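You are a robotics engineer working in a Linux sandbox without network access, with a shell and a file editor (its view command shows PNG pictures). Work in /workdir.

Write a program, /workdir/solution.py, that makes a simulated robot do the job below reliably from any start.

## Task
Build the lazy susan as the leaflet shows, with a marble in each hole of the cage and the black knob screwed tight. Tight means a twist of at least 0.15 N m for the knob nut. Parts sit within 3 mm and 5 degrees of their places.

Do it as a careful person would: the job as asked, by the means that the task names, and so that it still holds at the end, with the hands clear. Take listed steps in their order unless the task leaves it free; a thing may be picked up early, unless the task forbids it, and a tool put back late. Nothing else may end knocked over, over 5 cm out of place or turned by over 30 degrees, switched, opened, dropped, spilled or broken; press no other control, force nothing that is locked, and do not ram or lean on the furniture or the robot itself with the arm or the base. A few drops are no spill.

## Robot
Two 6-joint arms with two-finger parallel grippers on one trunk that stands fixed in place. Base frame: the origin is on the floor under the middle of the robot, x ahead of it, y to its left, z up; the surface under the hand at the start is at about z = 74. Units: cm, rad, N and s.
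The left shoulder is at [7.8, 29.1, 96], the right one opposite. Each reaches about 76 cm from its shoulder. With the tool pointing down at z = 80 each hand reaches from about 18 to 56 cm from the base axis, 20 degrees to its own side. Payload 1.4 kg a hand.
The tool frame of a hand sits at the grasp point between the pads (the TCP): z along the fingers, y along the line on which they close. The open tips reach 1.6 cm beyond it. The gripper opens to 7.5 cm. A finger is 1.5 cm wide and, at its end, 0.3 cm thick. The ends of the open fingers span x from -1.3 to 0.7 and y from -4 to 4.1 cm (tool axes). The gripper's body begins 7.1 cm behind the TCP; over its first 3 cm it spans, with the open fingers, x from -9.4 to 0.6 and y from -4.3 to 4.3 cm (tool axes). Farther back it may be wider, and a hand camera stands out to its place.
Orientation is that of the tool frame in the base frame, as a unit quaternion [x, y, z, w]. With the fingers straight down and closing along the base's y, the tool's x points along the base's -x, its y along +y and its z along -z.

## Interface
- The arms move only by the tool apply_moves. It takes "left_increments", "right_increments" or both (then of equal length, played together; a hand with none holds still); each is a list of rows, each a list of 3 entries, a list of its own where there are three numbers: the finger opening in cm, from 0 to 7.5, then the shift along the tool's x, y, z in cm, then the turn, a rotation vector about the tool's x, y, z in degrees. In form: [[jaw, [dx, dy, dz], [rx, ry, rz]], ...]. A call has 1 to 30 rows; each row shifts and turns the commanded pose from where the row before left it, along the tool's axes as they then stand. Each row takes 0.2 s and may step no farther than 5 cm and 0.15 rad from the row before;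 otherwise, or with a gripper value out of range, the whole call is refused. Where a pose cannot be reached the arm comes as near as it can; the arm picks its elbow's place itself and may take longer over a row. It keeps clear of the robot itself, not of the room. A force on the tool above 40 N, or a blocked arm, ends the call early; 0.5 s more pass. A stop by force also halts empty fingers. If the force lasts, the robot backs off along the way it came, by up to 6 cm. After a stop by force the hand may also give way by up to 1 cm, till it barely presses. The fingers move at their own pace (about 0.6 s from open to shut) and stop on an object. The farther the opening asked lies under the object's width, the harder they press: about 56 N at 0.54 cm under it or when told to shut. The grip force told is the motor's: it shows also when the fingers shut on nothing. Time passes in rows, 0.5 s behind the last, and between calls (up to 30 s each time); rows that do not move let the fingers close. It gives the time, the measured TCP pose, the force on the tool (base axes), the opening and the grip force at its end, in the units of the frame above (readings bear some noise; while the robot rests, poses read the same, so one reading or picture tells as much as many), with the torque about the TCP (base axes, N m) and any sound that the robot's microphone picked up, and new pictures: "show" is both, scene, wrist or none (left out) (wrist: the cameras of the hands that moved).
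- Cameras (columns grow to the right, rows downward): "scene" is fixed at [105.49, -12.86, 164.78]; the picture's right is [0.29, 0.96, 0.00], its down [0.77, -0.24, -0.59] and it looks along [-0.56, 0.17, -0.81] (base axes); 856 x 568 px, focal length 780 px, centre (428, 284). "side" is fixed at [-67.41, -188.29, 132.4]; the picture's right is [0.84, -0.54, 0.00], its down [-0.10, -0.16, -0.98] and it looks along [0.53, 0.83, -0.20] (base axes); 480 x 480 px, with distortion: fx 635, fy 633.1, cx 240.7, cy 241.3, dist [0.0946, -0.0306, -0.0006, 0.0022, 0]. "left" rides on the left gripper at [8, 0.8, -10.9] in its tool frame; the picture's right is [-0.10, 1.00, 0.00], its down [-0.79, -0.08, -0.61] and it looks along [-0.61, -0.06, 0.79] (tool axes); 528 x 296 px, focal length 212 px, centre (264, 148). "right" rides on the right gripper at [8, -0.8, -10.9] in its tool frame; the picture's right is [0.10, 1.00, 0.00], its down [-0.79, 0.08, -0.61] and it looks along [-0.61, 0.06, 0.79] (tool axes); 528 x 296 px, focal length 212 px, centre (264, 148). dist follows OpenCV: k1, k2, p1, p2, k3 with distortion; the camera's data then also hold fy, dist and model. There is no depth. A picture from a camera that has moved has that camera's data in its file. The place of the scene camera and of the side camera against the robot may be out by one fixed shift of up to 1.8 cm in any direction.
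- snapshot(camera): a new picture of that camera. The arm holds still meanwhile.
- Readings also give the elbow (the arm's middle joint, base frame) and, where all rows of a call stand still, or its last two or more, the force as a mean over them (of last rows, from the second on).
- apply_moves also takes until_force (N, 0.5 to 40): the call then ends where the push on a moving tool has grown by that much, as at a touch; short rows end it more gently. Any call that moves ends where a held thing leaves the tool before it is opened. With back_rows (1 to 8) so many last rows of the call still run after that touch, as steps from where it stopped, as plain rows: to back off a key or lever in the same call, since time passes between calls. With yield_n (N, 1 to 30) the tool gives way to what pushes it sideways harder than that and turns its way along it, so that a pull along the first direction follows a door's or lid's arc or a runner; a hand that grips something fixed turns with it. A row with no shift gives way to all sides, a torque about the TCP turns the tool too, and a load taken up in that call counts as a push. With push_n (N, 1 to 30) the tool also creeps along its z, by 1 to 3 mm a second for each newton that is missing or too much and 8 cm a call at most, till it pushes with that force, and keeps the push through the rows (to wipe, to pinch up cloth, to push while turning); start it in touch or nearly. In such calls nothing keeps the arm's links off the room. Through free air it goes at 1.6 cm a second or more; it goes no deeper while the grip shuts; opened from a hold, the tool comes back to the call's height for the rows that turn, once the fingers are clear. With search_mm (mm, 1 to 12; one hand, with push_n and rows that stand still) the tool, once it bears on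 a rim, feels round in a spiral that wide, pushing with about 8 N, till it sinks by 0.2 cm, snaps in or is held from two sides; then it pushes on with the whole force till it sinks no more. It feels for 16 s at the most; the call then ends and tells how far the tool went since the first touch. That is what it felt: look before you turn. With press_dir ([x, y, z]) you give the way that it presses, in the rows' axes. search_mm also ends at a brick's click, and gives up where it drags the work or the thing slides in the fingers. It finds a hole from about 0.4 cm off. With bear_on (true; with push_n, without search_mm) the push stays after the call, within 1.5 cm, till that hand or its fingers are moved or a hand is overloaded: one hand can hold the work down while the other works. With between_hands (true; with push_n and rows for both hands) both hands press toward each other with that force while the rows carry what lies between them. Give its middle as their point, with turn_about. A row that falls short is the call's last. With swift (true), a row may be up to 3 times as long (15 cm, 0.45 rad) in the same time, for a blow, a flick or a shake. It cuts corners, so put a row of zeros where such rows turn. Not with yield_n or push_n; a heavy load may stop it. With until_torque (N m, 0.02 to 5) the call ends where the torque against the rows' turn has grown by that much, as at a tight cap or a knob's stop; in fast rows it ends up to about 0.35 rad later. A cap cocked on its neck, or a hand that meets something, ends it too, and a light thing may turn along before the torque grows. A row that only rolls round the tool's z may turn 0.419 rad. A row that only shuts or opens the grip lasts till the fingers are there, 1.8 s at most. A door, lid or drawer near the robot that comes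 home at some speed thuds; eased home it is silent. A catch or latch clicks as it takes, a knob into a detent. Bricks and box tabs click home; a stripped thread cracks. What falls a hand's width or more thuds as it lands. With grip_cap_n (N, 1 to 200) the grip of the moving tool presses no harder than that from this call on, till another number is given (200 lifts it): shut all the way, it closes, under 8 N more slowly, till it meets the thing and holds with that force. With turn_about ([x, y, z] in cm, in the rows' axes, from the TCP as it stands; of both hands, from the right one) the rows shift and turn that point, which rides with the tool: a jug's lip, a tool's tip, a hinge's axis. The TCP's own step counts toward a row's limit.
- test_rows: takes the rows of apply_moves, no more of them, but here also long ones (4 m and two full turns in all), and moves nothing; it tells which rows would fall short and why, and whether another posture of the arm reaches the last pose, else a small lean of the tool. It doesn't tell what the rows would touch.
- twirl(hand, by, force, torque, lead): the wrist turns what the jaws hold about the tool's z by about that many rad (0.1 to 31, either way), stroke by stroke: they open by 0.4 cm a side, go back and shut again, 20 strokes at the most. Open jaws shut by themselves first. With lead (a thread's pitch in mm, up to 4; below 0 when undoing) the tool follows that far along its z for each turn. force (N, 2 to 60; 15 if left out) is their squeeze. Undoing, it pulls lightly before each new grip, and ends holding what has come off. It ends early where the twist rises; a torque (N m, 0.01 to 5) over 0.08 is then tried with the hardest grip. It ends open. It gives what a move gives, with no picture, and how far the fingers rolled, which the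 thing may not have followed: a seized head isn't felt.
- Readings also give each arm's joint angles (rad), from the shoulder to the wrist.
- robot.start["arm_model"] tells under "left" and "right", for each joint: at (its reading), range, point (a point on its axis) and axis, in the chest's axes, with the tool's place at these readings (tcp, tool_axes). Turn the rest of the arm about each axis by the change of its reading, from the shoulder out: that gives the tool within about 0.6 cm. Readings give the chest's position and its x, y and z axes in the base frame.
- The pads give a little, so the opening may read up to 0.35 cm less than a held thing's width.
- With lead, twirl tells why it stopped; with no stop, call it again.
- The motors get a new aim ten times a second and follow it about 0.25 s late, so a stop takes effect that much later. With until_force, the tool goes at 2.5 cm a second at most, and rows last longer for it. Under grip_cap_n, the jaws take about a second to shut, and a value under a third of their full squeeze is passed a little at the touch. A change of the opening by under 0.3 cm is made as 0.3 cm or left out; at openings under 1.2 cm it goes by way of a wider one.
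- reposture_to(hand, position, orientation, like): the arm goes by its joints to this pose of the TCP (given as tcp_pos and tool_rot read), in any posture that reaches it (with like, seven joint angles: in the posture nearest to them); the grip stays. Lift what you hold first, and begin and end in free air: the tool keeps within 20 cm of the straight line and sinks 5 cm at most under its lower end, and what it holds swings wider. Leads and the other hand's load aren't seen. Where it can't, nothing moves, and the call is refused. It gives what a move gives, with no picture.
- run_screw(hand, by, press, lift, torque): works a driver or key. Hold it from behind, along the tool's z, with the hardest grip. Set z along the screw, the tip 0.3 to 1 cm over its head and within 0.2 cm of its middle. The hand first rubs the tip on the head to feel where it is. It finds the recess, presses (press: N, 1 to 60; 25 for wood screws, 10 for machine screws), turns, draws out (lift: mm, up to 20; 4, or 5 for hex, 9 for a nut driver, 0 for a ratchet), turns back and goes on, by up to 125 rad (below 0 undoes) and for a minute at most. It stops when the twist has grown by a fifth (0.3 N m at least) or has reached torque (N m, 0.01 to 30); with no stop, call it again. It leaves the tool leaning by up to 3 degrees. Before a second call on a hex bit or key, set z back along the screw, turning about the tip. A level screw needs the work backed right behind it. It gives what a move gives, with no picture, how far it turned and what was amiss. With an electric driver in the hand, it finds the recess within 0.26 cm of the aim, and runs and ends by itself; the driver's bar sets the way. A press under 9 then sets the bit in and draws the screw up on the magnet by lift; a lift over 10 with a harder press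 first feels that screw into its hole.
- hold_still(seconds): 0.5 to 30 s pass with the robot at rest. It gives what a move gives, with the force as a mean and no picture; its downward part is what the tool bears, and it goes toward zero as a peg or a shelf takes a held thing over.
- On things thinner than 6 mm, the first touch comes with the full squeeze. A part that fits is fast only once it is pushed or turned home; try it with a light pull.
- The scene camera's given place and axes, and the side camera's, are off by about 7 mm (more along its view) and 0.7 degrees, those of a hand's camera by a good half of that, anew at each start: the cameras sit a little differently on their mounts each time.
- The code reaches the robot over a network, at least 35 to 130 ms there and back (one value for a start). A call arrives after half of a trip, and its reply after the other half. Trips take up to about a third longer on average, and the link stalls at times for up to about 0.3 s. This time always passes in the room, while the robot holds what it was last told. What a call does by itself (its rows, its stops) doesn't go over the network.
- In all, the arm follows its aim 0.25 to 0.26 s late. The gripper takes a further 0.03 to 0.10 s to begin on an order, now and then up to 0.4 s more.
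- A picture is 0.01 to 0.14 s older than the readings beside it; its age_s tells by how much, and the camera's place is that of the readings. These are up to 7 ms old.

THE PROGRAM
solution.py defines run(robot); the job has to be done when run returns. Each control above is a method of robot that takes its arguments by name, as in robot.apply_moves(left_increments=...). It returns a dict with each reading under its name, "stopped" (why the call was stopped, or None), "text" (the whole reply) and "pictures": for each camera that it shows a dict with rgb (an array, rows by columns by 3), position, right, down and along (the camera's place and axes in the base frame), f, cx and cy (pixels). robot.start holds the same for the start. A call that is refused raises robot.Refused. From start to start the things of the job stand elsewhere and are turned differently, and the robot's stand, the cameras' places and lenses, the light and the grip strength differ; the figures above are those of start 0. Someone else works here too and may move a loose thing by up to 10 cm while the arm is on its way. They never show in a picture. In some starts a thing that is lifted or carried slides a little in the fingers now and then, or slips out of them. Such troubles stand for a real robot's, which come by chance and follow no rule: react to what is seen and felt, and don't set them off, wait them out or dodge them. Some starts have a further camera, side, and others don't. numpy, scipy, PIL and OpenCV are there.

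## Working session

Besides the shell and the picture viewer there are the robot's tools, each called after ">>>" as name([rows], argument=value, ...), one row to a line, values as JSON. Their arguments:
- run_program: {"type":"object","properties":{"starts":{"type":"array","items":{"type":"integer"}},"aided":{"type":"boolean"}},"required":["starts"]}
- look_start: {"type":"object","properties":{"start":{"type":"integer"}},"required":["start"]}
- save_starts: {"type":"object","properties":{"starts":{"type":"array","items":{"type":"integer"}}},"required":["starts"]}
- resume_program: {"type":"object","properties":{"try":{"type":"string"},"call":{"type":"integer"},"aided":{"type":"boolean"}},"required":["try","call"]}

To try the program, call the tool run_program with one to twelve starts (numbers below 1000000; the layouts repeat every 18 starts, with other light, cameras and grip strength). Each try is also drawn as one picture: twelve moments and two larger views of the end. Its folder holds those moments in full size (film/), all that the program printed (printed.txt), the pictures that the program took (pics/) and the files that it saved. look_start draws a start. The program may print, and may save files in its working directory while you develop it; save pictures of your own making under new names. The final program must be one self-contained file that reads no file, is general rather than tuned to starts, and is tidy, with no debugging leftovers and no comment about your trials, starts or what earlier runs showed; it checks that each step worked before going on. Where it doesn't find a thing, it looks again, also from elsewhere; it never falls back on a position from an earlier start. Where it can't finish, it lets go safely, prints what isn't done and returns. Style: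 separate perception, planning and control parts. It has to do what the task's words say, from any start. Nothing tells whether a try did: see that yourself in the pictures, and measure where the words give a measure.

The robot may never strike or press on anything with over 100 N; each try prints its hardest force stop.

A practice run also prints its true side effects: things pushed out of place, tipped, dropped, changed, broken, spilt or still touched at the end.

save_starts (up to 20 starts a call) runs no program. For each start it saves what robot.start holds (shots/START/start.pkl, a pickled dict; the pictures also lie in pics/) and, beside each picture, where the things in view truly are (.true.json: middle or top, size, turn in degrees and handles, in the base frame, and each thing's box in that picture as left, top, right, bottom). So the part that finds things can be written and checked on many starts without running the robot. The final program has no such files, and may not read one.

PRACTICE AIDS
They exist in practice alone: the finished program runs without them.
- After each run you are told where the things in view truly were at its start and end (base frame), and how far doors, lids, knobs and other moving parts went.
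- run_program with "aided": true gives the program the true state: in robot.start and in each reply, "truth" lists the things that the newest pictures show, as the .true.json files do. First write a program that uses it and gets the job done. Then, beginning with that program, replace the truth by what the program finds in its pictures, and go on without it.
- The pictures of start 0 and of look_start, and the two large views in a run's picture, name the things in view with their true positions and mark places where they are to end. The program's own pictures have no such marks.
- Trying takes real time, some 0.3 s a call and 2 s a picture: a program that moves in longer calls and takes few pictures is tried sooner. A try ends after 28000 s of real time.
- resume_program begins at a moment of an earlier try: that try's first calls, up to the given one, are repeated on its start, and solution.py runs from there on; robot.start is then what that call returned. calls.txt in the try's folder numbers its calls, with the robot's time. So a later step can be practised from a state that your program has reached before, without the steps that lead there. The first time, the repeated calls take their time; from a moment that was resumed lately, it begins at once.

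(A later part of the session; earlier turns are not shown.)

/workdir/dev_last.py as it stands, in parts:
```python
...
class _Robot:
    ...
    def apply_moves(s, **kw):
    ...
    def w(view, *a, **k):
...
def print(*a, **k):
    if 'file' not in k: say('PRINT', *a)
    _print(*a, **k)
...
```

>>> run_program(starts=[5016,5017,5018,5019,5020,5021,6013,6016,6018,6021,6023,6027])

```text
start 5016: the program ran to its end; ended at 1174 s after 708 calls; force stops 0; side effects: none; picture: runs/039_start5016/film.png
truly, at the start (base frame, cm): turntable base middle [53.7, 1.6, 78.8], turned -119.0 degrees; bush middle [65.5, -37.0, 77.3], turned -90.0 degrees; marble cage middle [62.0, -25.0, 75.6], turned -90.0 degrees; marble middle [45.9, -26.5, 76.2], turned -56.0 degrees; marble middle [39.9, -20.4, 75.1], turned -11.0 degrees; marble middle [47.5, -38.7, 75.7], turned 140.0 degrees; marble middle [50.5, -24.8, 75.9], turned 60.0 degrees; marble middle [53.5, -35.9, 75.7], turned -80.0 degrees; marble middle [36.3, -28.3, 75.1], turned 24.0 degrees; turntable top middle [55.4, 31.9, 76.2], turned -94.0 degrees; thick washer middle [58.0, -37.0, 75.0], turned -90.0 degrees; knob nut middle [39.5, -36.5, 76.0], turned -103.0 degrees; yellow t-shirt middle [51.7, -58.7, 76.3], its own corners (two of the hem, then the upper outer ends) [[53.7, -67.5, 74.2], [59.6, -60.5, 75.5], [60.5, -53.1, 75.1], [41.6, -62.1, 74.1]], the middle of its top edge [55.0, -47.9, 75.4], 24% lying open; turntable tray middle [55.4, 31.9, 74.7], turned -94.0 degrees
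truly, at the end (base frame, cm): turntable base middle [30.5, -0.7, 78.8], turned -125.0 degrees; bush middle [30.6, -0.7, 78.7], turned -34.0 degrees; marble cage middle [30.6, -0.6, 77.0], turned -53.0 degrees; marble middle [36.9, 0.1, 77.1], turned 41.0 degrees; marble middle [28.1, -6.3, 77.1], turned 30.0 degrees; marble middle [34.4, -5.5, 77.1], turned -92.0 degrees; marble middle [26.9, 4.3, 77.1], turned 113.0 degrees; marble middle [24.5, -1.4, 77.1], turned -50.0 degrees; marble middle [32.9, 5.0, 77.1], turned 72.0 degrees; turntable top middle [30.6, -0.8, 79.8], turned -153.0 degrees; thick washer middle [30.6, -0.7, 81.9], turned -35.0 degrees; knob nut middle [30.5, -0.7, 84.4], turned -43.0 degrees; turntable tray middle [55.4, 31.9, 74.7], turned -94.0 degrees; marble tray middle [56.5, -28.5, 75.0], turned -90.0 degrees; yellow t-shirt middle [51.7, -58.7, 76.3], its own corners (two of the hem, then the upper outer ends) [[53.7, -67.5, 74.2], [59.6, -60.5, 75.5], [60.5, -53.1, 75.1], [41.6, -62.1, 74.1]], the middle of its top edge [55.0, -47.9, 75.4], 24% lying open
The lazy susan is built.

start 5017: the program ran to its end; ended at 1812 s after 1035 calls; force stops 0; side effects: none; picture: runs/039_start5017/film.png
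truly, at the start (base frame, cm): turntable base middle [50.5, 0.2, 78.8], turned -21.0 degrees; bush middle [65.5, -37.0, 77.3], turned -90.0 degrees; marble cage middle [62.0, -25.0, 75.6], turned -90.0 degrees; marble middle [50.5, -20.0, 75.9], turned -180.0 degrees; marble middle [39.8, -16.2, 75.1], turned 140.0 degrees; marble middle [44.3, -28.2, 76.2], turned -108.0 degrees; marble middle [48.7, -10.3, 75.1], turned -6.0 degrees; marble middle [39.4, -26.5, 75.1], turned -95.0 degrees; marble middle [35.5, -30.9, 75.1], turned -141.0 degrees; turntable top middle [55.0, 27.0, 76.2], turned -88.0 degrees; thick washer middle [58.0, -37.0, 75.0], turned -90.0 degrees; knob nut middle [51.4, -37.0, 76.6], turned 20.0 degrees; marble tray middle [56.5, -28.5, 75.0], turned -90.0 degrees; turntable tray middle [55.0, 27.0, 74.7], turned -88.0 degrees
truly, at the end (base frame, cm): turntable base middle [31.1, -2.1, 78.8], turned -22.0 degrees; bush middle [31.0, -2.2, 78.7], turned -42.0 degrees; marble cage middle [31.1, -2.1, 77.0], turned -57.0 degrees; marble middle [25.0, -2.3, 77.1], turned 105.0 degrees; marble middle [28.2, -7.6, 77.1], turned 96.0 degrees; marble middle [27.8, 3.2, 77.1], turned -48.0 degrees; marble middle [37.4, -1.9, 77.1], turned -33.0 degrees; marble middle [34.4, -7.4, 77.1], turned -68.0 degrees; marble middle [34.0, 3.3, 77.1], turned -110.0 degrees; turntable top middle [31.0, -2.2, 79.8], turned -159.0 degrees; thick washer middle [31.0, -2.2, 81.9], turned -50.0 degrees; knob nut middle [31.1, -2.1, 84.4], turned 105.0 degrees; turntable tray middle [55.0, 27.0, 74.7], turned -88.0 degrees; marble tray middle [56.5, -28.5, 75.0], turned -90.0 degrees; yellow t-shirt middle [51.7, -58.7, 76.3], its own corners (two of the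 hem, then the upper outer ends) [[53.7, -67.5, 74.2], [59.6, -60.5, 75.5], [60.5, -53.1, 75.1], [41.6, -62.1, 74.1]], the middle of its top edge [55.0, -47.9, 75.4], 24% lying open
Trying again: the fingers met something beside the marble.
Trying again: the fingers met something beside the marble.
Trying again: the knob is no longer where it was.
Trying again: the fingers didn't close on the knob.
Trying again: the fingers didn't close on the knob.
The lazy susan is built.

start 5018: the program ran to its end; ended at 1243 s after 708 calls; force stops 0; side effects: none; picture: runs/039_start5018/film.png
truly, at the start (base frame, cm): turntable base middle [54.3, -11.7, 78.8], turned -1.0 degrees; bush middle [65.5, -47.0, 77.3], turned -90.0 degrees; marble cage middle [62.0, -35.0, 75.6], turned -90.0 degrees; marble middle [39.4, -28.2, 75.1], turned -153.0 degrees; marble middle [48.7, -28.9, 76.2], turned 113.0 degrees; marble middle [32.5, -38.9, 75.1], turned -158.0 degrees; marble middle [39.6, -33.0, 75.1], turned 42.0 degrees; marble middle [48.2, -34.0, 76.2], turned -144.0 degrees; marble middle [32.4, -43.8, 75.1], turned -68.0 degrees; turntable top middle [52.5, 13.8, 76.2], turned -87.0 degrees; thick washer middle [58.0, -47.0, 75.0], turned -90.0 degrees; knob nut middle [47.4, -44.9, 76.6], turned -88.0 degrees; yellow t-shirt middle [51.7, -68.7, 76.3], its own corners (two of the hem, then the upper outer ends) [[53.7, -77.5, 74.2], [59.6, -70.5, 75.5], [60.5, -63.1, 75.1], [41.6, -72.1, 74.1]], the middle of its top edge [55.0, -57.9, 75.4], 24% lying open; turntable tray middle [52.5, 13.8, 74.7], turned -87.0 degrees; marble tray middle [56.5, -38.5, 75.0], turned -90.0 degrees
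truly, at the end (base frame, cm): turntable base middle [28.3, -4.1, 78.8], turned -2.0 degrees; bush middle [28.3, -4.1, 78.7], turned -26.0 degrees; marble cage middle [28.4, -4.1, 77.0], turned -39.0 degrees; marble middle [34.1, -1.9, 77.1], turned -114.0 degrees; marble middle [29.3, 2.0, 77.1], turned -123.0 degrees; marble middle [33.2, -8.0, 77.1], turned -105.0 degrees; marble middle [23.6, -0.3, 77.1], turned 101.0 degrees; marble middle [27.5, -10.1, 77.1], turned -114.0 degrees; marble middle [22.5, -6.4, 77.1], turned -20.0 degrees; turntable top middle [28.3, -4.1, 79.8], turned -128.0 degrees; thick washer middle [28.3, -4.1, 81.9], turned -28.0 degrees; knob nut middle [28.3, -4.1, 84.4], turned 45.0 degrees; marble tray middle [56.5, -38.5, 75.0], turned -90.0 degrees; turntable tray middle [52.5, 13.8, 74.7], turned -87.0 degrees
The lazy susan is built.

start 5019: the program ran to its end; ended at 1478 s after 968 calls; force stops 0; side effects: none; picture: runs/039_start5019/film.png
truly, at the start (base frame, cm): turntable base middle [54.2, -16.6, 78.8], turned -3.0 degrees; bush middle [65.5, -52.0, 77.3], turned -90.0 degrees; marble cage middle [62.0, -40.0, 75.6], turned -90.0 degrees; marble middle [45.9, -23.2, 75.1], turned -13.0 degrees; marble middle [43.6, -40.6, 76.2], turned 92.0 degrees; marble middle [50.4, -48.6, 75.7], turned 150.0 degrees; marble middle [39.7, -31.7, 75.1], turned 27.0 degrees; marble middle [48.1, -34.3, 76.2], turned -59.0 degrees; marble middle [47.3, -53.8, 75.7], turned -130.0 degrees; turntable top middle [54.6, 12.5, 76.2], turned 148.0 degrees; thick washer middle [58.0, -52.0, 75.0], turned -90.0 degrees; knob nut middle [37.6, -44.0, 76.0], turned -135.0 degrees; turntable tray middle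 [56.6, 12.6, 74.7], turned -89.0 degrees; marble tray middle [56.5, -43.5, 75.0], turned -90.0 degrees; yellow t-shirt middle [51.7, -73.7, 76.3], its own corners (two of the hem, then the upper outer ends) [[53.7, -82.5, 74.2], [59.6, -75.5, 75.5], [60.5, -68.1, 75.1], [41.6, -77.1, 74.1]], the middle of its top edge [55.0, -62.9, 75.4], 24% lying open
truly, at the end (base frame, cm): turntable base middle [29.5, -1.1, 78.8], turned -5.0 degrees; bush middle [29.5, -1.1, 78.7], turned -26.0 degrees; marble cage middle [29.5, -1.1, 77.0], turned -30.0 degrees; marble middle [29.6, 5.1, 77.1], turned 33.0 degrees; marble middle [35.0, -4.1, 77.1], turned 133.0 degrees; marble middle [24.1, 2.2, 77.1], turned -70.0 degrees; marble middle [34.9, 2.1, 77.1], turned 91.0 degrees; marble middle [29.5, -7.1, 77.1], turned -41.0 degrees; marble middle [24.1, -4.2, 77.1], turned 6.0 degrees; turntable top middle [29.6, -1.1, 79.8], turned 112.0 degrees; thick washer middle [29.5, -1.1, 81.9], turned -18.0 degrees; knob nut middle [29.5, -1.1, 84.4], turned -57.0 degrees; marble tray middle [56.5, -43.5, 75.0], turned -90.0 degrees; turntable tray middle [56.6, 12.6, 74.7], turned -89.0 degrees
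Trying again: the fingers met something beside the marble.
The lazy susan is built.

start 5020: the program ran to its end; ended at 1212 s after 737 calls; force stops 0; side effects: none; picture: runs/039_start5020/film.png
truly, at the start (base frame, cm): turntable base middle [58.1, 5.6, 78.8], turned -168.0 degrees; bush middle [65.5, -32.0, 77.3], turned -90.0 degrees; marble cage middle [62.0, -20.0, 75.6], turned -90.0 degrees; marble middle [47.3, -5.1, 75.1], turned 142.0 degrees; marble middle [43.7, -20.2, 76.2], turned 94.0 degrees; marble middle [51.0, -29.5, 75.7], turned 66.0 degrees; marble middle [39.7, -12.5, 75.1], turned 52.0 degrees; marble middle [46.3, -15.6, 76.2], turned -48.0 degrees; marble middle [31.1, -26.6, 75.1], turned 113.0 degrees; turntable top middle [54.6, 32.5, 76.2], turned -90.0 degrees; thick washer middle [58.0, -32.0, 75.0], turned -90.0 degrees; knob nut middle [49.1, -34.0, 76.6], turned 90.0 degrees; yellow t-shirt middle [51.7, -53.6, 76.3], its own corners (two of the hem, then the upper outer ends) [[53.7, -62.5, 74.2], [59.6, -55.5, 75.5], [60.5, -48.1, 75.1], [41.6, -57.1, 74.1]], the middle of its top edge [55.0, -42.9, 75.4], 24% lying open; turntable tray middle [54.6, 32.5, 74.7], turned -90.0 degrees; marble tray middle [56.5, -23.5, 75.0], turned -90.0 degrees
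truly, at the end (base frame, cm): turntable base middle [29.7, -0.1, 78.8], turned -169.0 degrees; bush middle [29.7, -0.1, 78.7], turned -39.0 degrees; marble cage middle [29.7, 0.0, 77.0], turned -49.0 degrees; marble middle [25.6, 4.8, 77.1], turned 122.0 degrees; marble middle [33.8, -4.8, 77.1], turned 136.0 degrees; marble middle [31.7, 5.8, 77.1], turned 60.0 degrees; marble middle [35.9, 1.1, 77.1], turned 86.0 degrees; marble middle [23.6, -1.1, 77.1], turned 62.0 degrees; marble middle [27.7, -5.9, 77.1], turned 171.0 degrees; turntable top middle [29.7, -0.1, 79.8], turned -145.0 degrees; thick washer middle [29.7, -0.1, 81.9], turned -54.0 degrees; knob nut middle [29.7, -0.1, 84.4], turned 166.0 degrees; turntable tray middle [54.6, 32.5, 74.7], turned -90.0 degrees; marble tray middle [56.5, -23.5, 75.0], turned -90.0 degrees; yellow t-shirt middle [51.7, -53.6, 76.3], its own corners (two of the hem, then the upper outer ends) [[53.7, -62.5, 74.2], [59.6, -55.5, 75.5], [60.5, -48.1, 75.1], [41.6, -57.1, 74.1]], the middle of its top edge [55.0, -42.9, 75.4], 24% lying open
The lazy susan is built.

start 5021: the program ran to its end; ended at 1288 s after 745 calls; force stops 0; side effects: none; picture: runs/039_start5021/film.png
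truly, at the start (base frame, cm): turntable base middle [49.8, -3.1, 78.8], turned 39.0 degrees; bush middle [65.5, -42.0, 77.3], turned -90.0 degrees; marble cage middle [62.0, -30.0, 75.6], turned -90.0 degrees; marble middle [50.5, -25.0, 75.9], turned 180.0 degrees; marble middle [50.5, -29.8, 75.9], turned 180.0 degrees; marble middle [50.3, -37.9, 75.7], turned -91.0 degrees; marble middle [45.7, -25.0, 75.9], turned 180.0 degrees; marble middle [45.7, -29.8, 75.9], turned 180.0 degrees; marble middle [45.9, -41.4, 75.7], turned -11.0 degrees; turntable top middle [54.6, 27.4, 76.2], turned -81.0 degrees; thick washer middle [58.0, -42.0, 75.0], turned -90.0 degrees; knob nut middle [39.8, -36.9, 76.0], turned 120.0 degrees; yellow t-shirt middle [51.7, -63.7, 76.3], its own corners (two of the hem, then the upper outer ends) [[53.7, -72.5, 74.2], [59.6, -65.5, 75.5], [60.5, -58.1, 75.1], [41.6, -67.1, 74.1]], the middle of its top edge [55.0, -52.9, 75.4], 24% lying open; turntable tray middle [54.6, 27.4, 74.7], turned -81.0 degrees; marble tray middle [56.5, -33.5, 75.0], turned -90.0 degrees
truly, at the end (base frame, cm): turntable base middle [32.7, -0.6, 78.8], turned 38.0 degrees; bush middle [32.7, -0.6, 78.7], turned -30.0 degrees; marble cage middle [32.7, -0.6, 77.0], turned -42.0 degrees; marble middle [34.1, 5.6, 77.1], turned -167.0 degrees; marble middle [37.4, -4.7, 77.1], turned -143.0 degrees; marble middle [31.3, -6.5, 77.1], turned -17.0 degrees; marble middle [38.8, 1.3, 77.1], turned -175.0 degrees; marble middle [28.2, 3.7, 77.1], turned -123.0 degrees; marble middle [26.7, -2.4, 77.1], turned 30.0 degrees; turntable top middle [32.7, -0.6, 79.8], turned -133.0 degrees; thick washer middle [32.7, -0.6, 81.9], turned -13.0 degrees; knob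 nut middle [32.7, -0.6, 84.4], turned -68.0 degrees; turntable tray middle [54.6, 27.4, 74.7], turned -81.0 degrees; marble tray middle [56.5, -33.5, 75.0], turned -90.0 degrees; yellow t-shirt middle [51.7, -63.7, 76.3], its own corners (two of the hem, then the upper outer ends) [[53.7, -72.5, 74.2], [59.6, -65.5, 75.5], [60.5, -58.1, 75.1], [41.6, -67.1, 74.1]], the middle of its top edge [55.0, -52.9, 75.4], 24% lying open
The lazy susan is built.

start 6013: the program ran to its end; ended at 1321 s after 752 calls; force stops 0; side effects: susan marble1 on the floor; picture: runs/039_start6013/film.png
truly, at the start (base frame, cm): turntable base middle [57.0, -15.5, 78.8], turned -13.0 degrees; bush middle [65.5, -52.0, 77.3], turned -90.0 degrees; marble cage middle [62.0, -40.0, 75.6], turned -90.0 degrees; marble middle [46.5, -34.7, 76.2], turned 140.0 degrees; marble middle [50.5, -39.8, 75.9], turned 180.0 degrees; marble middle [26.8, -47.5, 75.1], turned -53.0 degrees; marble middle [39.6, -31.2, 75.1], turned 158.0 degrees; marble middle [27.0, -34.2, 75.1], turned 49.0 degrees; marble middle [45.6, -46.5, 76.2], turned 98.0 degrees; turntable top middle [54.4, 12.7, 76.2], turned -94.0 degrees; thick washer middle [58.0, -52.0, 75.0], turned -90.0 degrees; knob nut middle [41.5, -57.1, 76.0], turned 119.0 degrees; turntable tray middle [54.4, 12.7, 74.7], turned -94.0 degrees; marble tray middle [56.5, -43.5, 75.0], turned -90.0 degrees; yellow t-shirt middle [51.7, -73.7, 76.3], its own corners (two of the hem, then the upper outer ends) [[53.7, -82.5, 74.2], [59.6, -75.5, 75.5], [60.5, -68.1, 75.1], [41.6, -77.1, 74.1]], the middle of its top edge [55.0, -62.9, 75.4], 24% lying open
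truly, at the end (base frame, cm): turntable base middle [30.8, -5.5, 78.8], turned -13.0 degrees; bush middle [30.8, -5.5, 78.7], turned -15.0 degrees; marble cage middle [30.8, -5.5, 77.0], turned -22.0 degrees; marble middle [71.3, -29.9, 75.1], turned -13.0 degrees; marble middle [-7.4, -51.1, 1.1], turned -82.0 degrees; marble middle [35.6, -1.6, 77.1], turned 52.0 degrees; marble middle [39.2, -55.6, 75.1], turned 175.0 degrees; marble middle [29.8, 0.7, 77.1], turned 174.0 degrees; marble middle [71.3, -2.3, 75.1], turned 141.0 degrees; turntable top middle [30.8, -5.5, 79.7], turned -131.0 degrees; thick washer middle [30.8, -5.6, 81.9], turned -23.0 degrees; knob nut middle [30.8, -5.5, 84.4], turned -141.0 degrees; marble tray middle [56.5, -43.5, 75.0], turned -90.0 degrees; turntable tray middle [54.4, 12.7, 74.7], turned -94.0 degrees
The lazy susan is built.

start 6016: the program ran to its end; ended at 1287 s after 729 calls; force stops 0; side effects: none; picture: runs/039_start6016/film.png
truly, at the start (base frame, cm): turntable base middle [57.5, -4.9, 78.8], turned -87.0 degrees; bush middle [65.5, -42.0, 77.3], turned -90.0 degrees; marble cage middle [62.0, -30.0, 75.6], turned -90.0 degrees; marble middle [50.5, -25.0, 75.9], turned 180.0 degrees; marble middle [50.5, -29.8, 75.9], turned 180.0 degrees; marble middle [31.3, -34.4, 75.1], turned -133.0 degrees; marble middle [39.7, -28.3, 75.1], turned 171.0 degrees; marble middle [45.7, -25.0, 75.9], turned 17.0 degrees; marble middle [48.2, -47.4, 75.1], turned 77.0 degrees; turntable top middle [54.9, 27.2, 76.2], turned -84.0 degrees; thick washer middle [58.0, -42.0, 75.0], turned -90.0 degrees; knob nut middle [43.9, -39.1, 76.6], turned -5.0 degrees; yellow t-shirt middle [51.7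, -63.7, 76.3], its own corners (two of the hem, then the upper outer ends) [[53.7, -72.5, 74.2], [59.6, -65.5, 75.5], [60.5, -58.1, 75.1], [41.6, -67.1, 74.1]], the middle of its top edge [55.0, -52.9, 75.4], 24% lying open; turntable tray middle [54.9, 27.2, 74.7], turned -84.0 degrees; marble tray middle [56.5, -33.5, 75.0], turned -90.0 degrees
truly, at the end (base frame, cm): turntable base middle [29.2, -0.1, 78.8], turned -88.0 degrees; bush middle [29.2, 0.0, 78.7], turned -27.0 degrees; marble cage middle [29.3, 0.0, 77.0], turned -41.0 degrees; marble middle [30.5, 6.1, 77.1], turned -163.0 degrees; marble middle [34.0, -4.1, 77.1], turned -140.0 degrees; marble middle [24.6, 4.0, 77.1], turned -66.0 degrees; marble middle [23.3, -2.1, 77.1], turned -167.0 degrees; marble middle [35.2, 2.0, 77.1], turned 25.0 degrees; marble middle [28.2, -6.2, 77.1], turned -124.0 degrees; turntable top middle [29.2, 0.0, 79.8], turned -131.0 degrees; thick washer middle [29.2, 0.0, 81.9], turned -28.0 degrees; knob nut middle [29.2, -0.1, 84.4], turned 83.0 degrees; turntable tray middle [54.9, 27.2, 74.7], turned -84.0 degrees; marble tray middle [56.5, -33.5, 75.0], turned -90.0 degrees
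truly, parts that move: brown carton back bottom flap turns from 90 (shut) to 0 (open) degrees: 0 at the start, 0 to 0 on the way, 0 at the end; brown carton front bottom flap turns from 90 (shut) to 0 (open) degrees: 0 at the start, 0 to 0 on the way, 0 at the end; brown carton right bottom flap turns from 90 (shut) to 0 (open) degrees: -0 at the start, -0 to -0 on the way, -0 at the end
Trying again: the knob slipped out of the fingers.
The lazy susan is built.

start 6018: the program ran to its end; ended at 1261 s after 760 calls; force stops 0; side effects: none; picture: runs/039_start6018/film.png
truly, at the start (base frame, cm): turntable base middle [48.9, -0.5, 78.8], turned 87.0 degrees; bush middle [65.5, -37.0, 77.3], turned -90.0 degrees; marble cage middle [62.0, -25.0, 75.6], turned -90.0 degrees; marble middle [47.2, -18.4, 76.2], turned 60.0 degrees; marble middle [39.5, -24.5, 75.1], turned 52.0 degrees; marble middle [43.7, -33.7, 75.7], turned -77.0 degrees; marble middle [39.4, -16.9, 75.1], turned -1.0 degrees; marble middle [45.7, -24.8, 75.9], turned 180.0 degrees; marble middle [50.8, -38.8, 75.7], turned 109.0 degrees; turntable top middle [54.4, 31.2, 76.2], turned -94.0 degrees; thick washer middle [58.0, -37.0, 75.0], turned -90.0 degrees; knob nut middle [36.1, -42.3, 76.0], turned -118.0 degrees; yellow t-shirt middle [51.7, -58.7, 76.3], its own corners (two of the hem, then the upper outer ends) [[53.7, -67.5, 74.2], [59.6, -60.5, 75.5], [60.5, -53.1, 75.1], [41.6, -62.1, 74.1]], the middle of its top edge [55.0, -47.9, 75.4], 24% lying open; turntable tray middle [54.4, 31.2, 74.7], turned -94.0 degrees; marble tray middle [56.5, -28.5, 75.0], turned -90.0 degrees
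truly, at the end (base frame, cm): turntable base middle [29.3, -2.2, 78.8], turned 85.0 degrees; bush middle [29.4, -2.2, 78.7], turned -34.0 degrees; marble cage middle [29.4, -2.1, 77.0], turned -47.0 degrees; marble middle [25.1, 2.4, 77.1], turned 27.0 degrees; marble middle [31.2, 3.8, 77.1], turned 90.0 degrees; marble middle [23.5, -3.6, 77.1], turned -58.0 degrees; marble middle [35.6, -0.7, 77.1], turned -54.0 degrees; marble middle [33.8, -6.5, 77.1], turned -149.0 degrees; marble middle [27.6, -8.1, 77.1], turned -117.0 degrees; turntable top middle [29.4, -2.2, 79.8], turned -151.0 degrees; thick washer middle [29.4, -2.2, 81.9], turned -33.0 degrees; knob nut middle [29.3, -2.2, 84.4], turned -26.0 degrees; turntable tray middle [54.4, 31.2, 74.7], turned -94.0 degrees; marble tray middle [56.5, -28.5, 75.0], turned -90.0 degrees; yellow t-shirt middle [51.7, -58.7, 76.3], its own corners (two of the hem, then the upper outer ends) [[53.7, -67.5, 74.2], [59.6, -60.5, 75.5], [60.5, -53.1, 75.1], [41.6, -62.1, 74.1]], the middle of its top edge [55.0, -47.9, 75.4], 24% lying open
The lazy susan is built.

start 6021: the program ran to its end; ended at 1216 s after 737 calls; force stops 0; side effects: none; picture: runs/039_start6021/film.png
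truly, at the start (base frame, cm): turntable base middle [57.3, -5.7, 78.8], turned 22.0 degrees; bush middle [65.5, -42.0, 77.3], turned -90.0 degrees; marble cage middle [62.0, -30.0, 75.6], turned -90.0 degrees; marble middle [46.0, -23.4, 76.2], turned 63.0 degrees; marble middle [51.0, -28.8, 76.2], turned -160.0 degrees; marble middle [39.2, -32.5, 75.1], turned -87.0 degrees; marble middle [39.5, -20.1, 75.1], turned 41.0 degrees; marble middle [45.7, -29.8, 75.9], turned 180.0 degrees; marble middle [50.5, -38.6, 75.7], turned -68.0 degrees; turntable top middle [55.4, 22.1, 76.2], turned -85.0 degrees; thick washer middle [58.0, -42.0, 75.0], turned -90.0 degrees; knob nut middle [44.6, -47.2, 76.0], turned -59.0 degrees; turntable tray middle [55.4, 22.1, 74.7], turned -85.0 degrees; yellow t-shirt middle [51.7, -63.7, 76.3], its own corners (two of the hem, then the upper outer ends) [[53.7, -72.5, 74.2], [59.6, -65.5, 75.5], [60.5, -58.1, 75.1], [41.6, -67.1, 74.1]], the middle of its top edge [55.0, -52.9, 75.4], 24% lying open; marble tray middle [56.5, -33.5, 75.0], turned -90.0 degrees
truly, at the end (base frame, cm): turntable base middle [30.5, -0.7, 78.8], turned 18.0 degrees; bush middle [30.6, -0.7, 78.7], turned -31.0 degrees; marble cage middle [30.6, -0.7, 77.1], turned -42.0 degrees; marble middle [36.5, 1.2, 77.1], turned 34.0 degrees; marble middle [24.6, -2.6, 77.1], turned -169.0 degrees; marble middle [29.2, -6.7, 77.1], turned 1.0 degrees; marble middle [35.2, -4.8, 77.1], turned 63.0 degrees; marble middle [31.9, 5.4, 77.1], turned -131.0 degrees; marble middle [25.9, 3.5, 77.1], turned 66.0 degrees; turntable top middle [30.6, -0.7, 79.8], turned -131.0 degrees; thick washer middle [30.5, -0.7, 81.9], turned -30.0 degrees; knob nut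 middle [30.5, -0.7, 84.4], turned 17.0 degrees; marble tray middle [56.5, -33.5, 75.0], turned -90.0 degrees; turntable tray middle [55.4, 22.1, 74.7], turned -85.0 degrees; yellow t-shirt middle [51.7, -63.7, 76.3], its own corners (two of the hem, then the upper outer ends) [[53.7, -72.5, 74.2], [59.6, -65.5, 75.5], [60.5, -58.1, 75.1], [41.6, -67.1, 74.1]], the middle of its top edge [55.0, -52.9, 75.4], 24% lying open
truly, parts that move: brown carton back wall turns from 90 (shut) to 0 (open) degrees: 178 at the start, 178 to 178 on the way, 178 at the end; brown carton left bottom flap turns from 90 (shut) to 0 (open) degrees: 0 at the start, 0 to 0 on the way, 0 at the end; brown carton back bottom flap turns from 90 (shut) to 0 (open) degrees: 0 at the start, 0 to 0 on the way, 0 at the end; brown carton front bottom flap turns from 90 (shut) to 0 (open) degrees: 0 at the start, 0 to 0 on the way, 0 at the end; brown carton right bottom flap turns from 90 (shut) to 0 (open) degrees: -0 at the start, -0 to -0 on the way, -0 at the end; brown carton left wall turns from 90 (shut) to 0 (open) degrees: 2 at the start, 2 to 2 on the way, 2 at the end
The lazy susan is built.

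start 6023: the program ran to its end; ended at 1209 s after 727 calls; force stops 0; side effects: none; picture: runs/039_start6023/film.png
truly, at the start (base frame, cm): turntable base middle [58.7, -8.1, 78.8], turned 95.0 degrees; bush middle [65.5, -42.0, 77.3], turned -90.0 degrees; marble cage middle [62.0, -30.0, 75.6], turned -90.0 degrees; marble middle [49.7, -32.4, 76.2], turned -30.0 degrees; marble middle [45.2, -25.9, 76.2], turned 49.0 degrees; marble middle [51.5, -52.0, 75.1], turned -167.0 degrees; marble middle [39.1, -29.1, 75.1], turned -67.0 degrees; marble middle [39.4, -22.9, 75.1], turned 82.0 degrees; marble middle [31.5, -45.2, 75.1], turned -135.0 degrees; turntable top middle [54.0, 25.2, 76.2], turned -89.0 degrees; thick washer middle [58.0, -42.0, 75.0], turned -90.0 degrees; knob nut middle [39.6, -39.2, 76.0], turned -1.0 degrees; yellow t-shirt middle [51.7, -63.7, 76.3], its own corners (two of the hem, then the upper outer ends) [[53.7, -72.5, 74.2], [59.6, -65.5, 75.5], [60.5, -58.1, 75.1], [41.6, -67.1, 74.1]], the middle of its top edge [55.0, -52.9, 75.4], 24% lying open; turntable tray middle [54.0, 25.2, 74.7], turned -89.0 degrees; marble tray middle [56.5, -33.5, 75.0], turned -90.0 degrees
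truly, at the end (base frame, cm): turntable base middle [31.1, 0.4, 78.8], turned 96.0 degrees; bush middle [31.1, 0.4, 78.7], turned -25.0 degrees; marble cage middle [31.2, 0.5, 77.1], turned -38.0 degrees; marble middle [30.3, -5.6, 77.1], turned -28.0 degrees; marble middle [32.0, 6.6, 77.1], turned 104.0 degrees; marble middle [25.3, -1.8, 77.1], turned -137.0 degrees; marble middle [36.9, 2.8, 77.1], turned -6.0 degrees; marble middle [26.2, 4.3, 77.1], turned 131.0 degrees; marble middle [36.0, -3.4, 77.1], turned -60.0 degrees; turntable top middle [31.1, 0.4, 79.8], turned -134.0 degrees; thick washer middle [31.1, 0.4, 81.9], turned -26.0 degrees; knob nut middle [31.1, 0.4, 84.4], turned 71.0 degrees; marble tray middle [56.5, -33.5, 75.0], turned -90.0 degrees; turntable tray middle [54.0, 25.3, 74.7], turned -89.0 degrees; yellow t-shirt middle [51.7, -63.6, 76.3], its own corners (two of the hem, then the upper outer ends) [[53.7, -72.5, 74.2], [59.6, -65.5, 75.5], [60.5, -58.1, 75.1], [41.6, -67.1, 74.1]], the middle of its top edge [55.2, -53.0, 75.4], 24% lying open
The lazy susan is built.

start 6027: the program ran to its end; ended at 1343 s after 769 calls; force stops 0; side effects: none; picture: runs/039_start6027/film.png
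truly, at the start (base frame, cm): turntable base middle [54.2, -16.6, 78.8], turned -3.0 degrees; bush middle [65.5, -52.0, 77.3], turned -90.0 degrees; marble cage middle [62.0, -40.0, 75.6], turned -90.0 degrees; marble middle [45.9, -23.2, 75.1], turned -13.0 degrees; marble middle [43.6, -40.6, 76.2], turned 92.0 degrees; marble middle [50.4, -48.6, 75.7], turned 150.0 degrees; marble middle [39.7, -31.7, 75.1], turned 27.0 degrees; marble middle [48.1, -34.3, 76.2], turned -59.0 degrees; marble middle [47.3, -53.8, 75.7], turned -130.0 degrees; turntable top middle [54.6, 12.5, 76.2], turned 148.0 degrees; thick washer middle [58.0, -52.0, 75.0], turned -90.0 degrees; knob nut middle [37.6, -44.0, 76.0], turned -135.0 degrees; turntable tray middle [56.6, 12.6, 74.7], turned -89.0 degrees; marble tray middle [56.5, -43.5, 75.0], turned -90.0 degrees; yellow t-shirt middle [51.7, -73.7, 76.3], its own corners (two of the hem, then the upper outer ends) [[53.7, -82.5, 74.2], [59.6, -75.5, 75.5], [60.5, -68.1, 75.1], [41.6, -77.1, 74.1]], the middle of its top edge [55.0, -62.9, 75.4], 24% lying open
truly, at the end (base frame, cm): turntable base middle [29.7, -1.0, 78.8], turned -2.0 degrees; bush middle [29.7, -1.0, 78.7], turned -25.0 degrees; marble cage middle [29.8, -0.9, 77.0], turned -28.0 degrees; marble middle [29.4, 5.4, 77.1], turned 37.0 degrees; marble middle [24.3, 2.0, 77.1], turned 151.0 degrees; marble middle [35.4, -3.8, 77.1], turned -72.0 degrees; marble middle [35.1, 2.3, 77.1], turned 90.0 degrees; marble middle [30.0, -7.0, 77.1], turned -40.0 degrees; marble middle [24.5, -4.1, 77.1], turned -2.0 degrees; turntable top middle [29.7, -1.0, 79.8], turned 114.0 degrees; thick washer middle [29.7, -1.0, 81.9], turned -18.0 degrees; knob nut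 middle [29.7, -1.0, 84.4], turned -52.0 degrees; marble tray middle [56.5, -43.5, 75.0], turned -90.0 degrees; turntable tray middle [56.6, 12.6, 74.7], turned -89.0 degrees
Trying again: the knob is no longer where it was.
The lazy susan is built.
```

```bash
cd /workdir && cmp solution.py final_b.py; ls runs/039_start6013/film | tr '\n' ' '; echo; ls runs/039_start6013/pics | grep png | sed 's/.png//; s/_right/r/; s/_left/l/' | sort -n | tr '\n' ' '; echo; head -3 runs/039_start6013/calls.txt; wc -l runs/039_start6013/calls.txt; cat runs/039_start6013/pics/$(ls runs/039_start6013/pics | grep json | tail -1)
```

```text
00_0s.png 01_38s.png 02_90s.png 03_129s.png 04_214s.png 05_306s.png 06_471s.png 07_651s.png 08_802s.png 09_939s.png 10_1161s.png 11_1321s.png 
000_scene 000_side 000l 000r 008r 011r 014r 017r 020r 022r 025r 027r 030r 032r 035r 037r 040r 042r 045r 049r 051r 080r 082r 085r 087r 090r 092r 094r 097r 099r 103l 106l 108l 111l 113l 115l 118l 120l 122r 125l 127l 130l 132l 136r 138r 141r 143r 147r 149r 162l 164l 187r 223l 228r 229l 232r 234r 244l 245r 284r 287r 291r 293r 302r 317r 320r 323r 332r 343r 346r 348r 358r 368r 371r 373r 383r 393r 397r 400r 410r 421r 424r 427r 437r 447r 451l 452r 455l 457l 467r 468l 506l 510r 512r 529r 559r 562r 564r 573r 576r 615r 625r 634r 644r 654r 663r 673r 682r 691r 702r 711r 722r 732r 741r 752r 761r 772r 781r 791r 802r 812r 
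1 1.2 s apply_moves
2 4.3 s apply_moves
3 5.6 s apply_moves
752 runs/039_start6013/calls.txt
{"position": [21.74, -14.66, 98.44], "right": [-0.7081, 0.7057, 0.0266], "down": [0.5, 0.4742, 0.7247], "along": [0.4988, 0.5264, -0.6885], "f": 212.1, "cx": 264.0, "cy": 148.0, "age_s": 0.034}
```

View /workdir/runs/039_start6013/film.png

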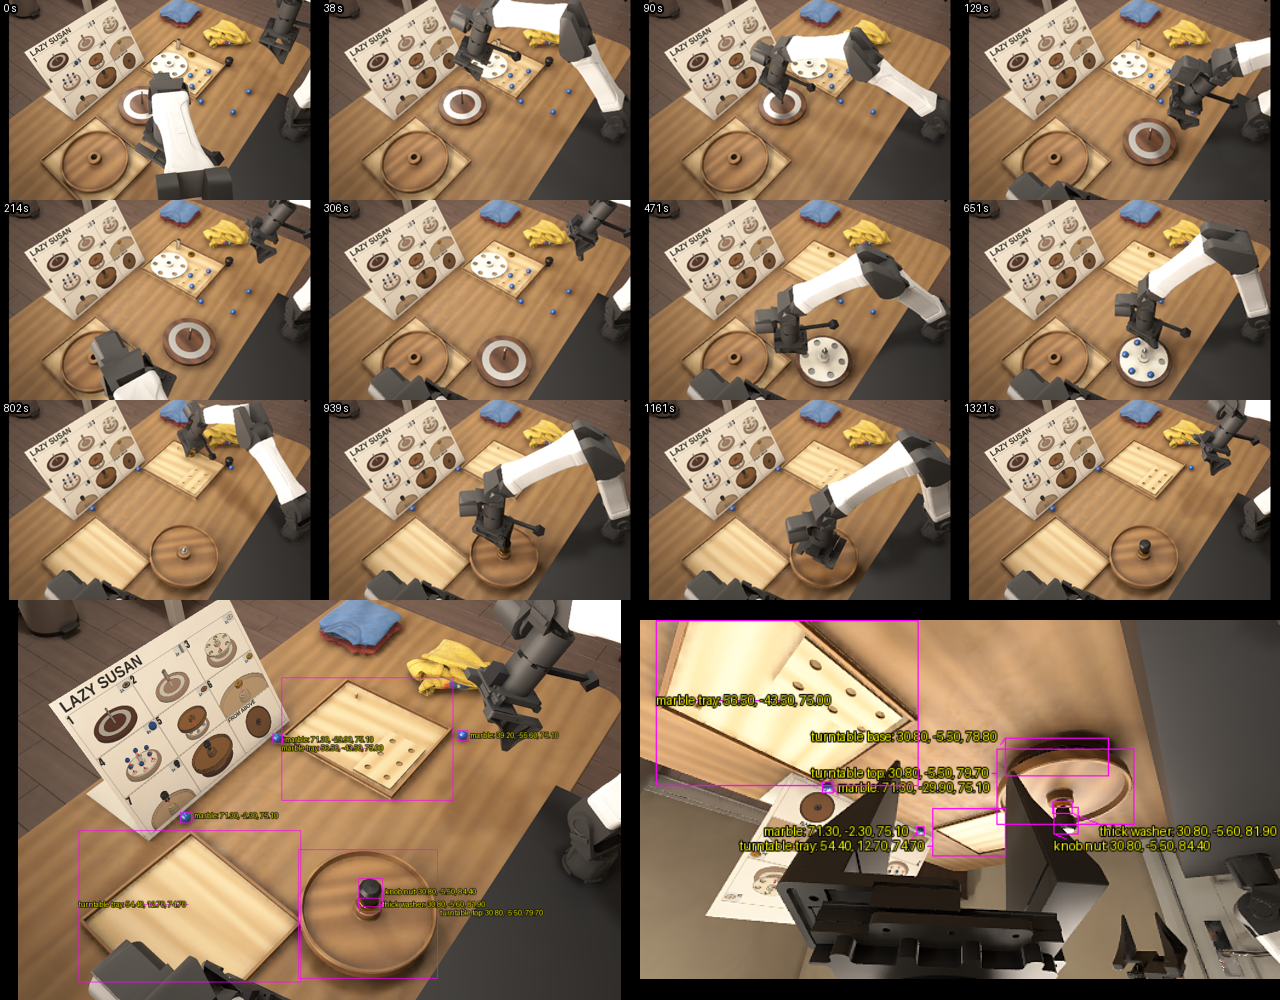

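```bash
cd /workdir && python - <<'EOF'
import cv2, numpy as np
ns=['447_right','451_left','452_right','467_right','468_left','506_left']
ims=[]
for n in ns:
    im=cv2.imread(f'runs/039_start6013/pics/{n}.png'); cv2.putText(im,n,(5,18),0,0.6,(0,255,255),2); ims.append(im)
cv2.imwrite('v/w.png',np.vstack([np.hstack(ims[:3]),np.hstack(ims[3:])]))
EOF
for n in 447_right 451_left 468_left 506_left; do cut -c1-40 runs/039_start6013/pics/$n.json; done; awk '$2>690 && $2<800 {printf "%s:%s ", $1,$2}' runs/039_start6013/calls.txt
```

```text
{"position": [21.4, -14.66, 98.51], "rig
{"position": [26.72, 4.3, 97.36], "right
{"position": [26.75, 4.58, 97.59], "righ
{"position": [25.72, 5.91, 99.78], "righ
390:690.6 391:692.0 392:693.5 393:694.7 394:696.1 395:697.6 396:699.4 397:701.3 398:702.1 399:705.9 400:707.3 401:711.0 402:711.9 403:712.8 404:714.4 405:717.8 406:718.6 407:720.8 408:721.6 409:722.9 410:724.4 411:725.8 412:727.2 413:728.5 414:730.0 415:731.8 416:735.5 417:736.4 418:737.3 419:738.8 420:739.8 421:741.1 422:742.3 423:743.6 424:744.9 425:746.1 426:747.4 427:748.4 428:749.4 429:750.5 430:751.5 431:752.7 432:753.8 433:754.8 434:755.9 435:757.0 436:758.0 437:759.1 438:760.1 439:761.1 440:762.1 441:763.4 442:764.6 443:765.8 444:767.1 445:768.2 446:769.2 447:770.3 448:771.3 449:772.3 450:773.4 451:774.5 452:775.9 453:777.4 454:779.2 455:780.1 456:784.8 457:787.5 458:791.0 459:791.9 460:794.8 461:795.7 462:796.7 463:798.2 464:799.6 
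```

View /workdir/v/w.png

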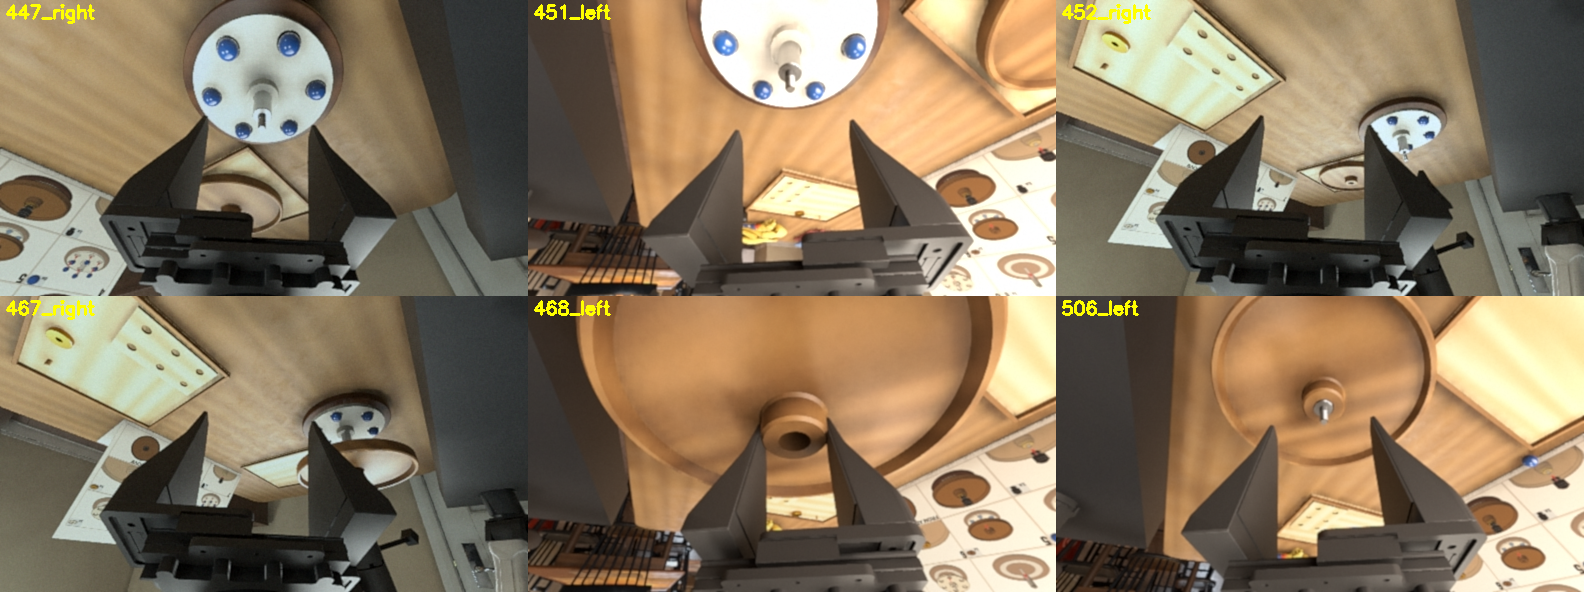

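```bash
cd /workdir && cat > peek.py <<'EOF'
import numpy as np
def run(robot):
    s=robot.start
    print({k:s[k] for k in s if k.startswith('left_') and 'joint' not in k and 'elbow' not in k}, s['time_s'], s.get('sound'), s.get('stopped'))
    r=robot.apply_moves(left_increments=[[0.0,[0,0,0],[0,0,0]]], show='both')
    robot.snapshot(camera='right')
    print(r['left_ft_force'], r['left_grip_width'], [(t['name'][-6:],t['centre'],t['tilt']) for t in r['truth'] if t['name'] in ('turntable top','marble','marble cage')])
EOF
cp peek.py solution.py
```

```text
(no output)
```

>>> resume_program(try="039_start6013", call=444, aided=true)

```text
start 6013: the program ran to its end; ended at 768 s after 2 calls; force stops 0; side effects: susan marble1 on the floor; susan top is still touched; picture: runs/040_start6013/film.png
truly, at the start (base frame, cm): turntable base middle [57.0, -15.5, 78.8], turned -13.0 degrees; bush middle [65.5, -52.0, 77.3], turned -90.0 degrees; marble cage middle [62.0, -40.0, 75.6], turned -90.0 degrees; marble middle [46.5, -34.7, 76.2], turned 140.0 degrees; marble middle [50.5, -39.8, 75.9], turned 180.0 degrees; marble middle [26.8, -47.5, 75.1], turned -53.0 degrees; marble middle [39.6, -31.2, 75.1], turned 158.0 degrees; marble middle [27.0, -34.2, 75.1], turned 49.0 degrees; marble middle [45.6, -46.5, 76.2], turned 98.0 degrees; turntable top middle [54.4, 12.7, 76.2], turned -94.0 degrees; thick washer middle [58.0, -52.0, 75.0], turned -90.0 degrees; knob nut middle [41.5, -57.1, 76.0], turned 119.0 degrees; turntable tray middle [54.4, 12.7, 74.7], turned -94.0 degrees; marble tray middle [56.5, -43.5, 75.0], turned -90.0 degrees; yellow t-shirt middle [51.7, -73.7, 76.3], its own corners (two of the hem, then the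 upper outer ends) [[53.7, -82.5, 74.2], [59.6, -75.5, 75.5], [60.5, -68.1, 75.1], [41.6, -77.1, 74.1]], the middle of its top edge [55.0, -62.9, 75.4], 24% lying open
truly, at the end (base frame, cm): turntable base middle [30.8, -5.7, 78.8], turned -13.0 degrees; bush middle [30.8, -5.6, 78.7], turned -15.0 degrees; marble cage middle [30.8, -5.6, 77.1], turned -21.0 degrees; marble middle [71.3, -29.9, 75.1], turned -13.0 degrees; marble middle [-7.4, -51.1, 1.1], turned -82.0 degrees; marble middle [35.5, -1.7, 77.1], turned 53.0 degrees; marble middle [39.2, -55.6, 75.1], turned 175.0 degrees; marble middle [29.8, 0.6, 77.1], turned 175.0 degrees; marble middle [71.3, -2.3, 75.1], turned 141.0 degrees; turntable top middle [30.8, -5.6, 80.1], turned -130.0 degrees; thick washer middle [58.0, -52.0, 75.0], turned -90.0 degrees; knob nut middle [41.5, -57.1, 76.0], turned 119.0 degrees; turntable tray middle [54.4, 12.7, 74.7], turned -94.0 degrees; marble tray middle [56.5, -43.5, 75.0], turned -90.0 degrees
{'left_tcp_pos': [31.3, -5.32, 81.91], 'left_tool_rot': [0.502, 0.857, -0.052, 0.099], 'left_ft_force': [0.1, 0.0, -1.5], 'left_torque': [0.05, 0.01, -0.01], 'left_grip_width': 4.22, 'left_gripper_force': 54.3} 767.1 None None
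[1.3, -1.6, -1.5] 4.22 [('e cage', [30.8, -5.6, 77.1], 0), ('marble', [71.3, -29.9, 75.1], 125), ('marble', [-7.4, -51.1, 1.1], 68), ('marble', [35.5, -1.7, 77.1], 85), ('marble', [39.2, -55.6, 75.1], 56), ('marble', [29.8, 0.6, 77.1], 4), ('marble', [71.3, -2.3, 75.1], 56), ('le top', [30.8, -5.6, 80.1], 1)]
```

>>> resume_program(try="039_start6013", call=430, aided=true)

```text
start 6013: the program ran to its end; ended at 753 s after 2 calls; force stops 0; side effects: susan top is still touched; picture: runs/041_start6013/film.png
truly, at the start (base frame, cm): turntable base middle [57.0, -15.5, 78.8], turned -13.0 degrees; bush middle [65.5, -52.0, 77.3], turned -90.0 degrees; marble cage middle [62.0, -40.0, 75.6], turned -90.0 degrees; marble middle [46.5, -34.7, 76.2], turned 140.0 degrees; marble middle [50.5, -39.8, 75.9], turned 180.0 degrees; marble middle [26.8, -47.5, 75.1], turned -53.0 degrees; marble middle [39.6, -31.2, 75.1], turned 158.0 degrees; marble middle [27.0, -34.2, 75.1], turned 49.0 degrees; marble middle [45.6, -46.5, 76.2], turned 98.0 degrees; turntable top middle [54.4, 12.7, 76.2], turned -94.0 degrees; thick washer middle [58.0, -52.0, 75.0], turned -90.0 degrees; knob nut middle [41.5, -57.1, 76.0], turned 119.0 degrees; turntable tray middle [54.4, 12.7, 74.7], turned -94.0 degrees; marble tray middle [56.5, -43.5, 75.0], turned -90.0 degrees; yellow t-shirt middle [51.7, -73.7, 76.3], its own corners (two of the hem, then the upper outer ends) [[53.7, -82.5, 74.2], [59.6, -75.5, 75.5], [60.5, -68.1, 75.1], [41.6, -77.1, 74.1]], the middle of its top edge [55.0, -62.9, 75.4], 24% lying open
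truly, at the end (base frame, cm): turntable base middle [30.6, -5.6, 78.8], turned -13.0 degrees; bush middle [30.6, -5.6, 78.7], turned -27.0 degrees; marble cage middle [30.6, -5.6, 77.0], turned -34.0 degrees; marble middle [30.2, -11.7, 77.1], turned 124.0 degrees; marble middle [25.5, -2.0, 77.1], turned -112.0 degrees; marble middle [36.3, -2.8, 77.1], turned 32.0 degrees; marble middle [25.1, -8.2, 77.1], turned -135.0 degrees; marble middle [31.0, 0.7, 77.1], turned 112.0 degrees; marble middle [35.7, -9.0, 77.1], turned 157.0 degrees; turntable top middle [30.7, -5.5, 83.3], turned -130.0 degrees; thick washer middle [58.0, -52.0, 75.0], turned -90.0 degrees; knob nut middle [41.5, -57.1, 76.0], turned 119.0 degrees; turntable tray middle [54.4, 12.7, 74.7], turned -94.0 degrees; marble tray middle [56.5, -43.5, 75.0], turned -90.0 degrees
{'left_tcp_pos': [31.28, -5.25, 85.1], 'left_tool_rot': [0.503, 0.857, -0.053, 0.103], 'left_ft_force': [-0.4, 1.1, -6.0], 'left_torque': [0.02, 0.0, -0.05], 'left_grip_width': 4.22, 'left_gripper_force': 54.3} 751.5 None None
[0.7, -0.4, -5.7] 4.22 [('e cage', [30.6, -5.6, 77.0], 0), ('marble', [30.2, -11.7, 77.1], 2), ('marble', [25.5, -2.0, 77.1], 1), ('marble', [36.3, -2.8, 77.1], 1), ('marble', [25.1, -8.2, 77.1], 5), ('marble', [31.0, 0.7, 77.1], 1), ('marble', [35.7, -9.0, 77.1], 0), ('le top', [30.7, -5.5, 83.3], 1)]
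```

>>> resume_program(try="039_start6013", call=437, aided=true)

```text
start 6013: the program ran to its end; ended at 760 s after 2 calls; force stops 0; side effects: susan marble1 on the floor; susan top is still touched; picture: runs/042_start6013/film.png
truly, at the start (base frame, cm): turntable base middle [57.0, -15.5, 78.8], turned -13.0 degrees; bush middle [65.5, -52.0, 77.3], turned -90.0 degrees; marble cage middle [62.0, -40.0, 75.6], turned -90.0 degrees; marble middle [46.5, -34.7, 76.2], turned 140.0 degrees; marble middle [50.5, -39.8, 75.9], turned 180.0 degrees; marble middle [26.8, -47.5, 75.1], turned -53.0 degrees; marble middle [39.6, -31.2, 75.1], turned 158.0 degrees; marble middle [27.0, -34.2, 75.1], turned 49.0 degrees; marble middle [45.6, -46.5, 76.2], turned 98.0 degrees; turntable top middle [54.4, 12.7, 76.2], turned -94.0 degrees; thick washer middle [58.0, -52.0, 75.0], turned -90.0 degrees; knob nut middle [41.5, -57.1, 76.0], turned 119.0 degrees; turntable tray middle [54.4, 12.7, 74.7], turned -94.0 degrees; marble tray middle [56.5, -43.5, 75.0], turned -90.0 degrees; yellow t-shirt middle [51.7, -73.7, 76.3], its own corners (two of the hem, then the upper outer ends) [[53.7, -82.5, 74.2], [59.6, -75.5, 75.5], [60.5, -68.1, 75.1], [41.6, -77.1, 74.1]], the middle of its top edge [55.0, -62.9, 75.4], 24% lying open
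truly, at the end (base frame, cm): turntable base middle [30.8, -5.7, 78.8], turned -13.0 degrees; marble cage middle [30.8, -5.6, 77.1], turned -21.0 degrees; marble middle [53.4, -21.1, 75.1], turned 3.0 degrees; marble middle [19.1, -22.4, 75.1], turned -100.0 degrees; marble middle [38.6, -32.2, 75.1], turned -143.0 degrees; marble middle [50.5, -3.5, 75.1], turned 136.0 degrees; turntable top middle [30.8, -5.7, 82.8], turned -130.0 degrees; thick washer middle [58.0, -52.0, 75.0], turned -90.0 degrees; knob nut middle [41.5, -57.1, 76.0], turned 119.0 degrees; turntable tray middle [54.4, 12.7, 74.7], turned -94.0 degrees; marble tray middle [56.5, -43.5, 75.0], turned -90.0 degrees
{'left_tcp_pos': [31.23, -5.37, 84.61], 'left_tool_rot': [0.502, 0.857, -0.053, 0.098], 'left_ft_force': [-5.9, 8.3, -2.6], 'left_torque': [-0.01, -0.04, -0.02], 'left_grip_width': 4.22, 'left_gripper_force': 54.3} 759.1 None None
[-4.5, 5.5, -3.1] 4.22 [('e cage', [30.8, -5.6, 77.1], 0), ('marble', [48.5, -18.7, 75.1], 110), ('marble', [21.4, -17.7, 75.3], 70), ('marble', [36.1, -27.4, 75.1], 16), ('marble', [46.1, -4.3, 75.2], 87), ('le top', [30.8, -5.7, 82.8], 1)]
```

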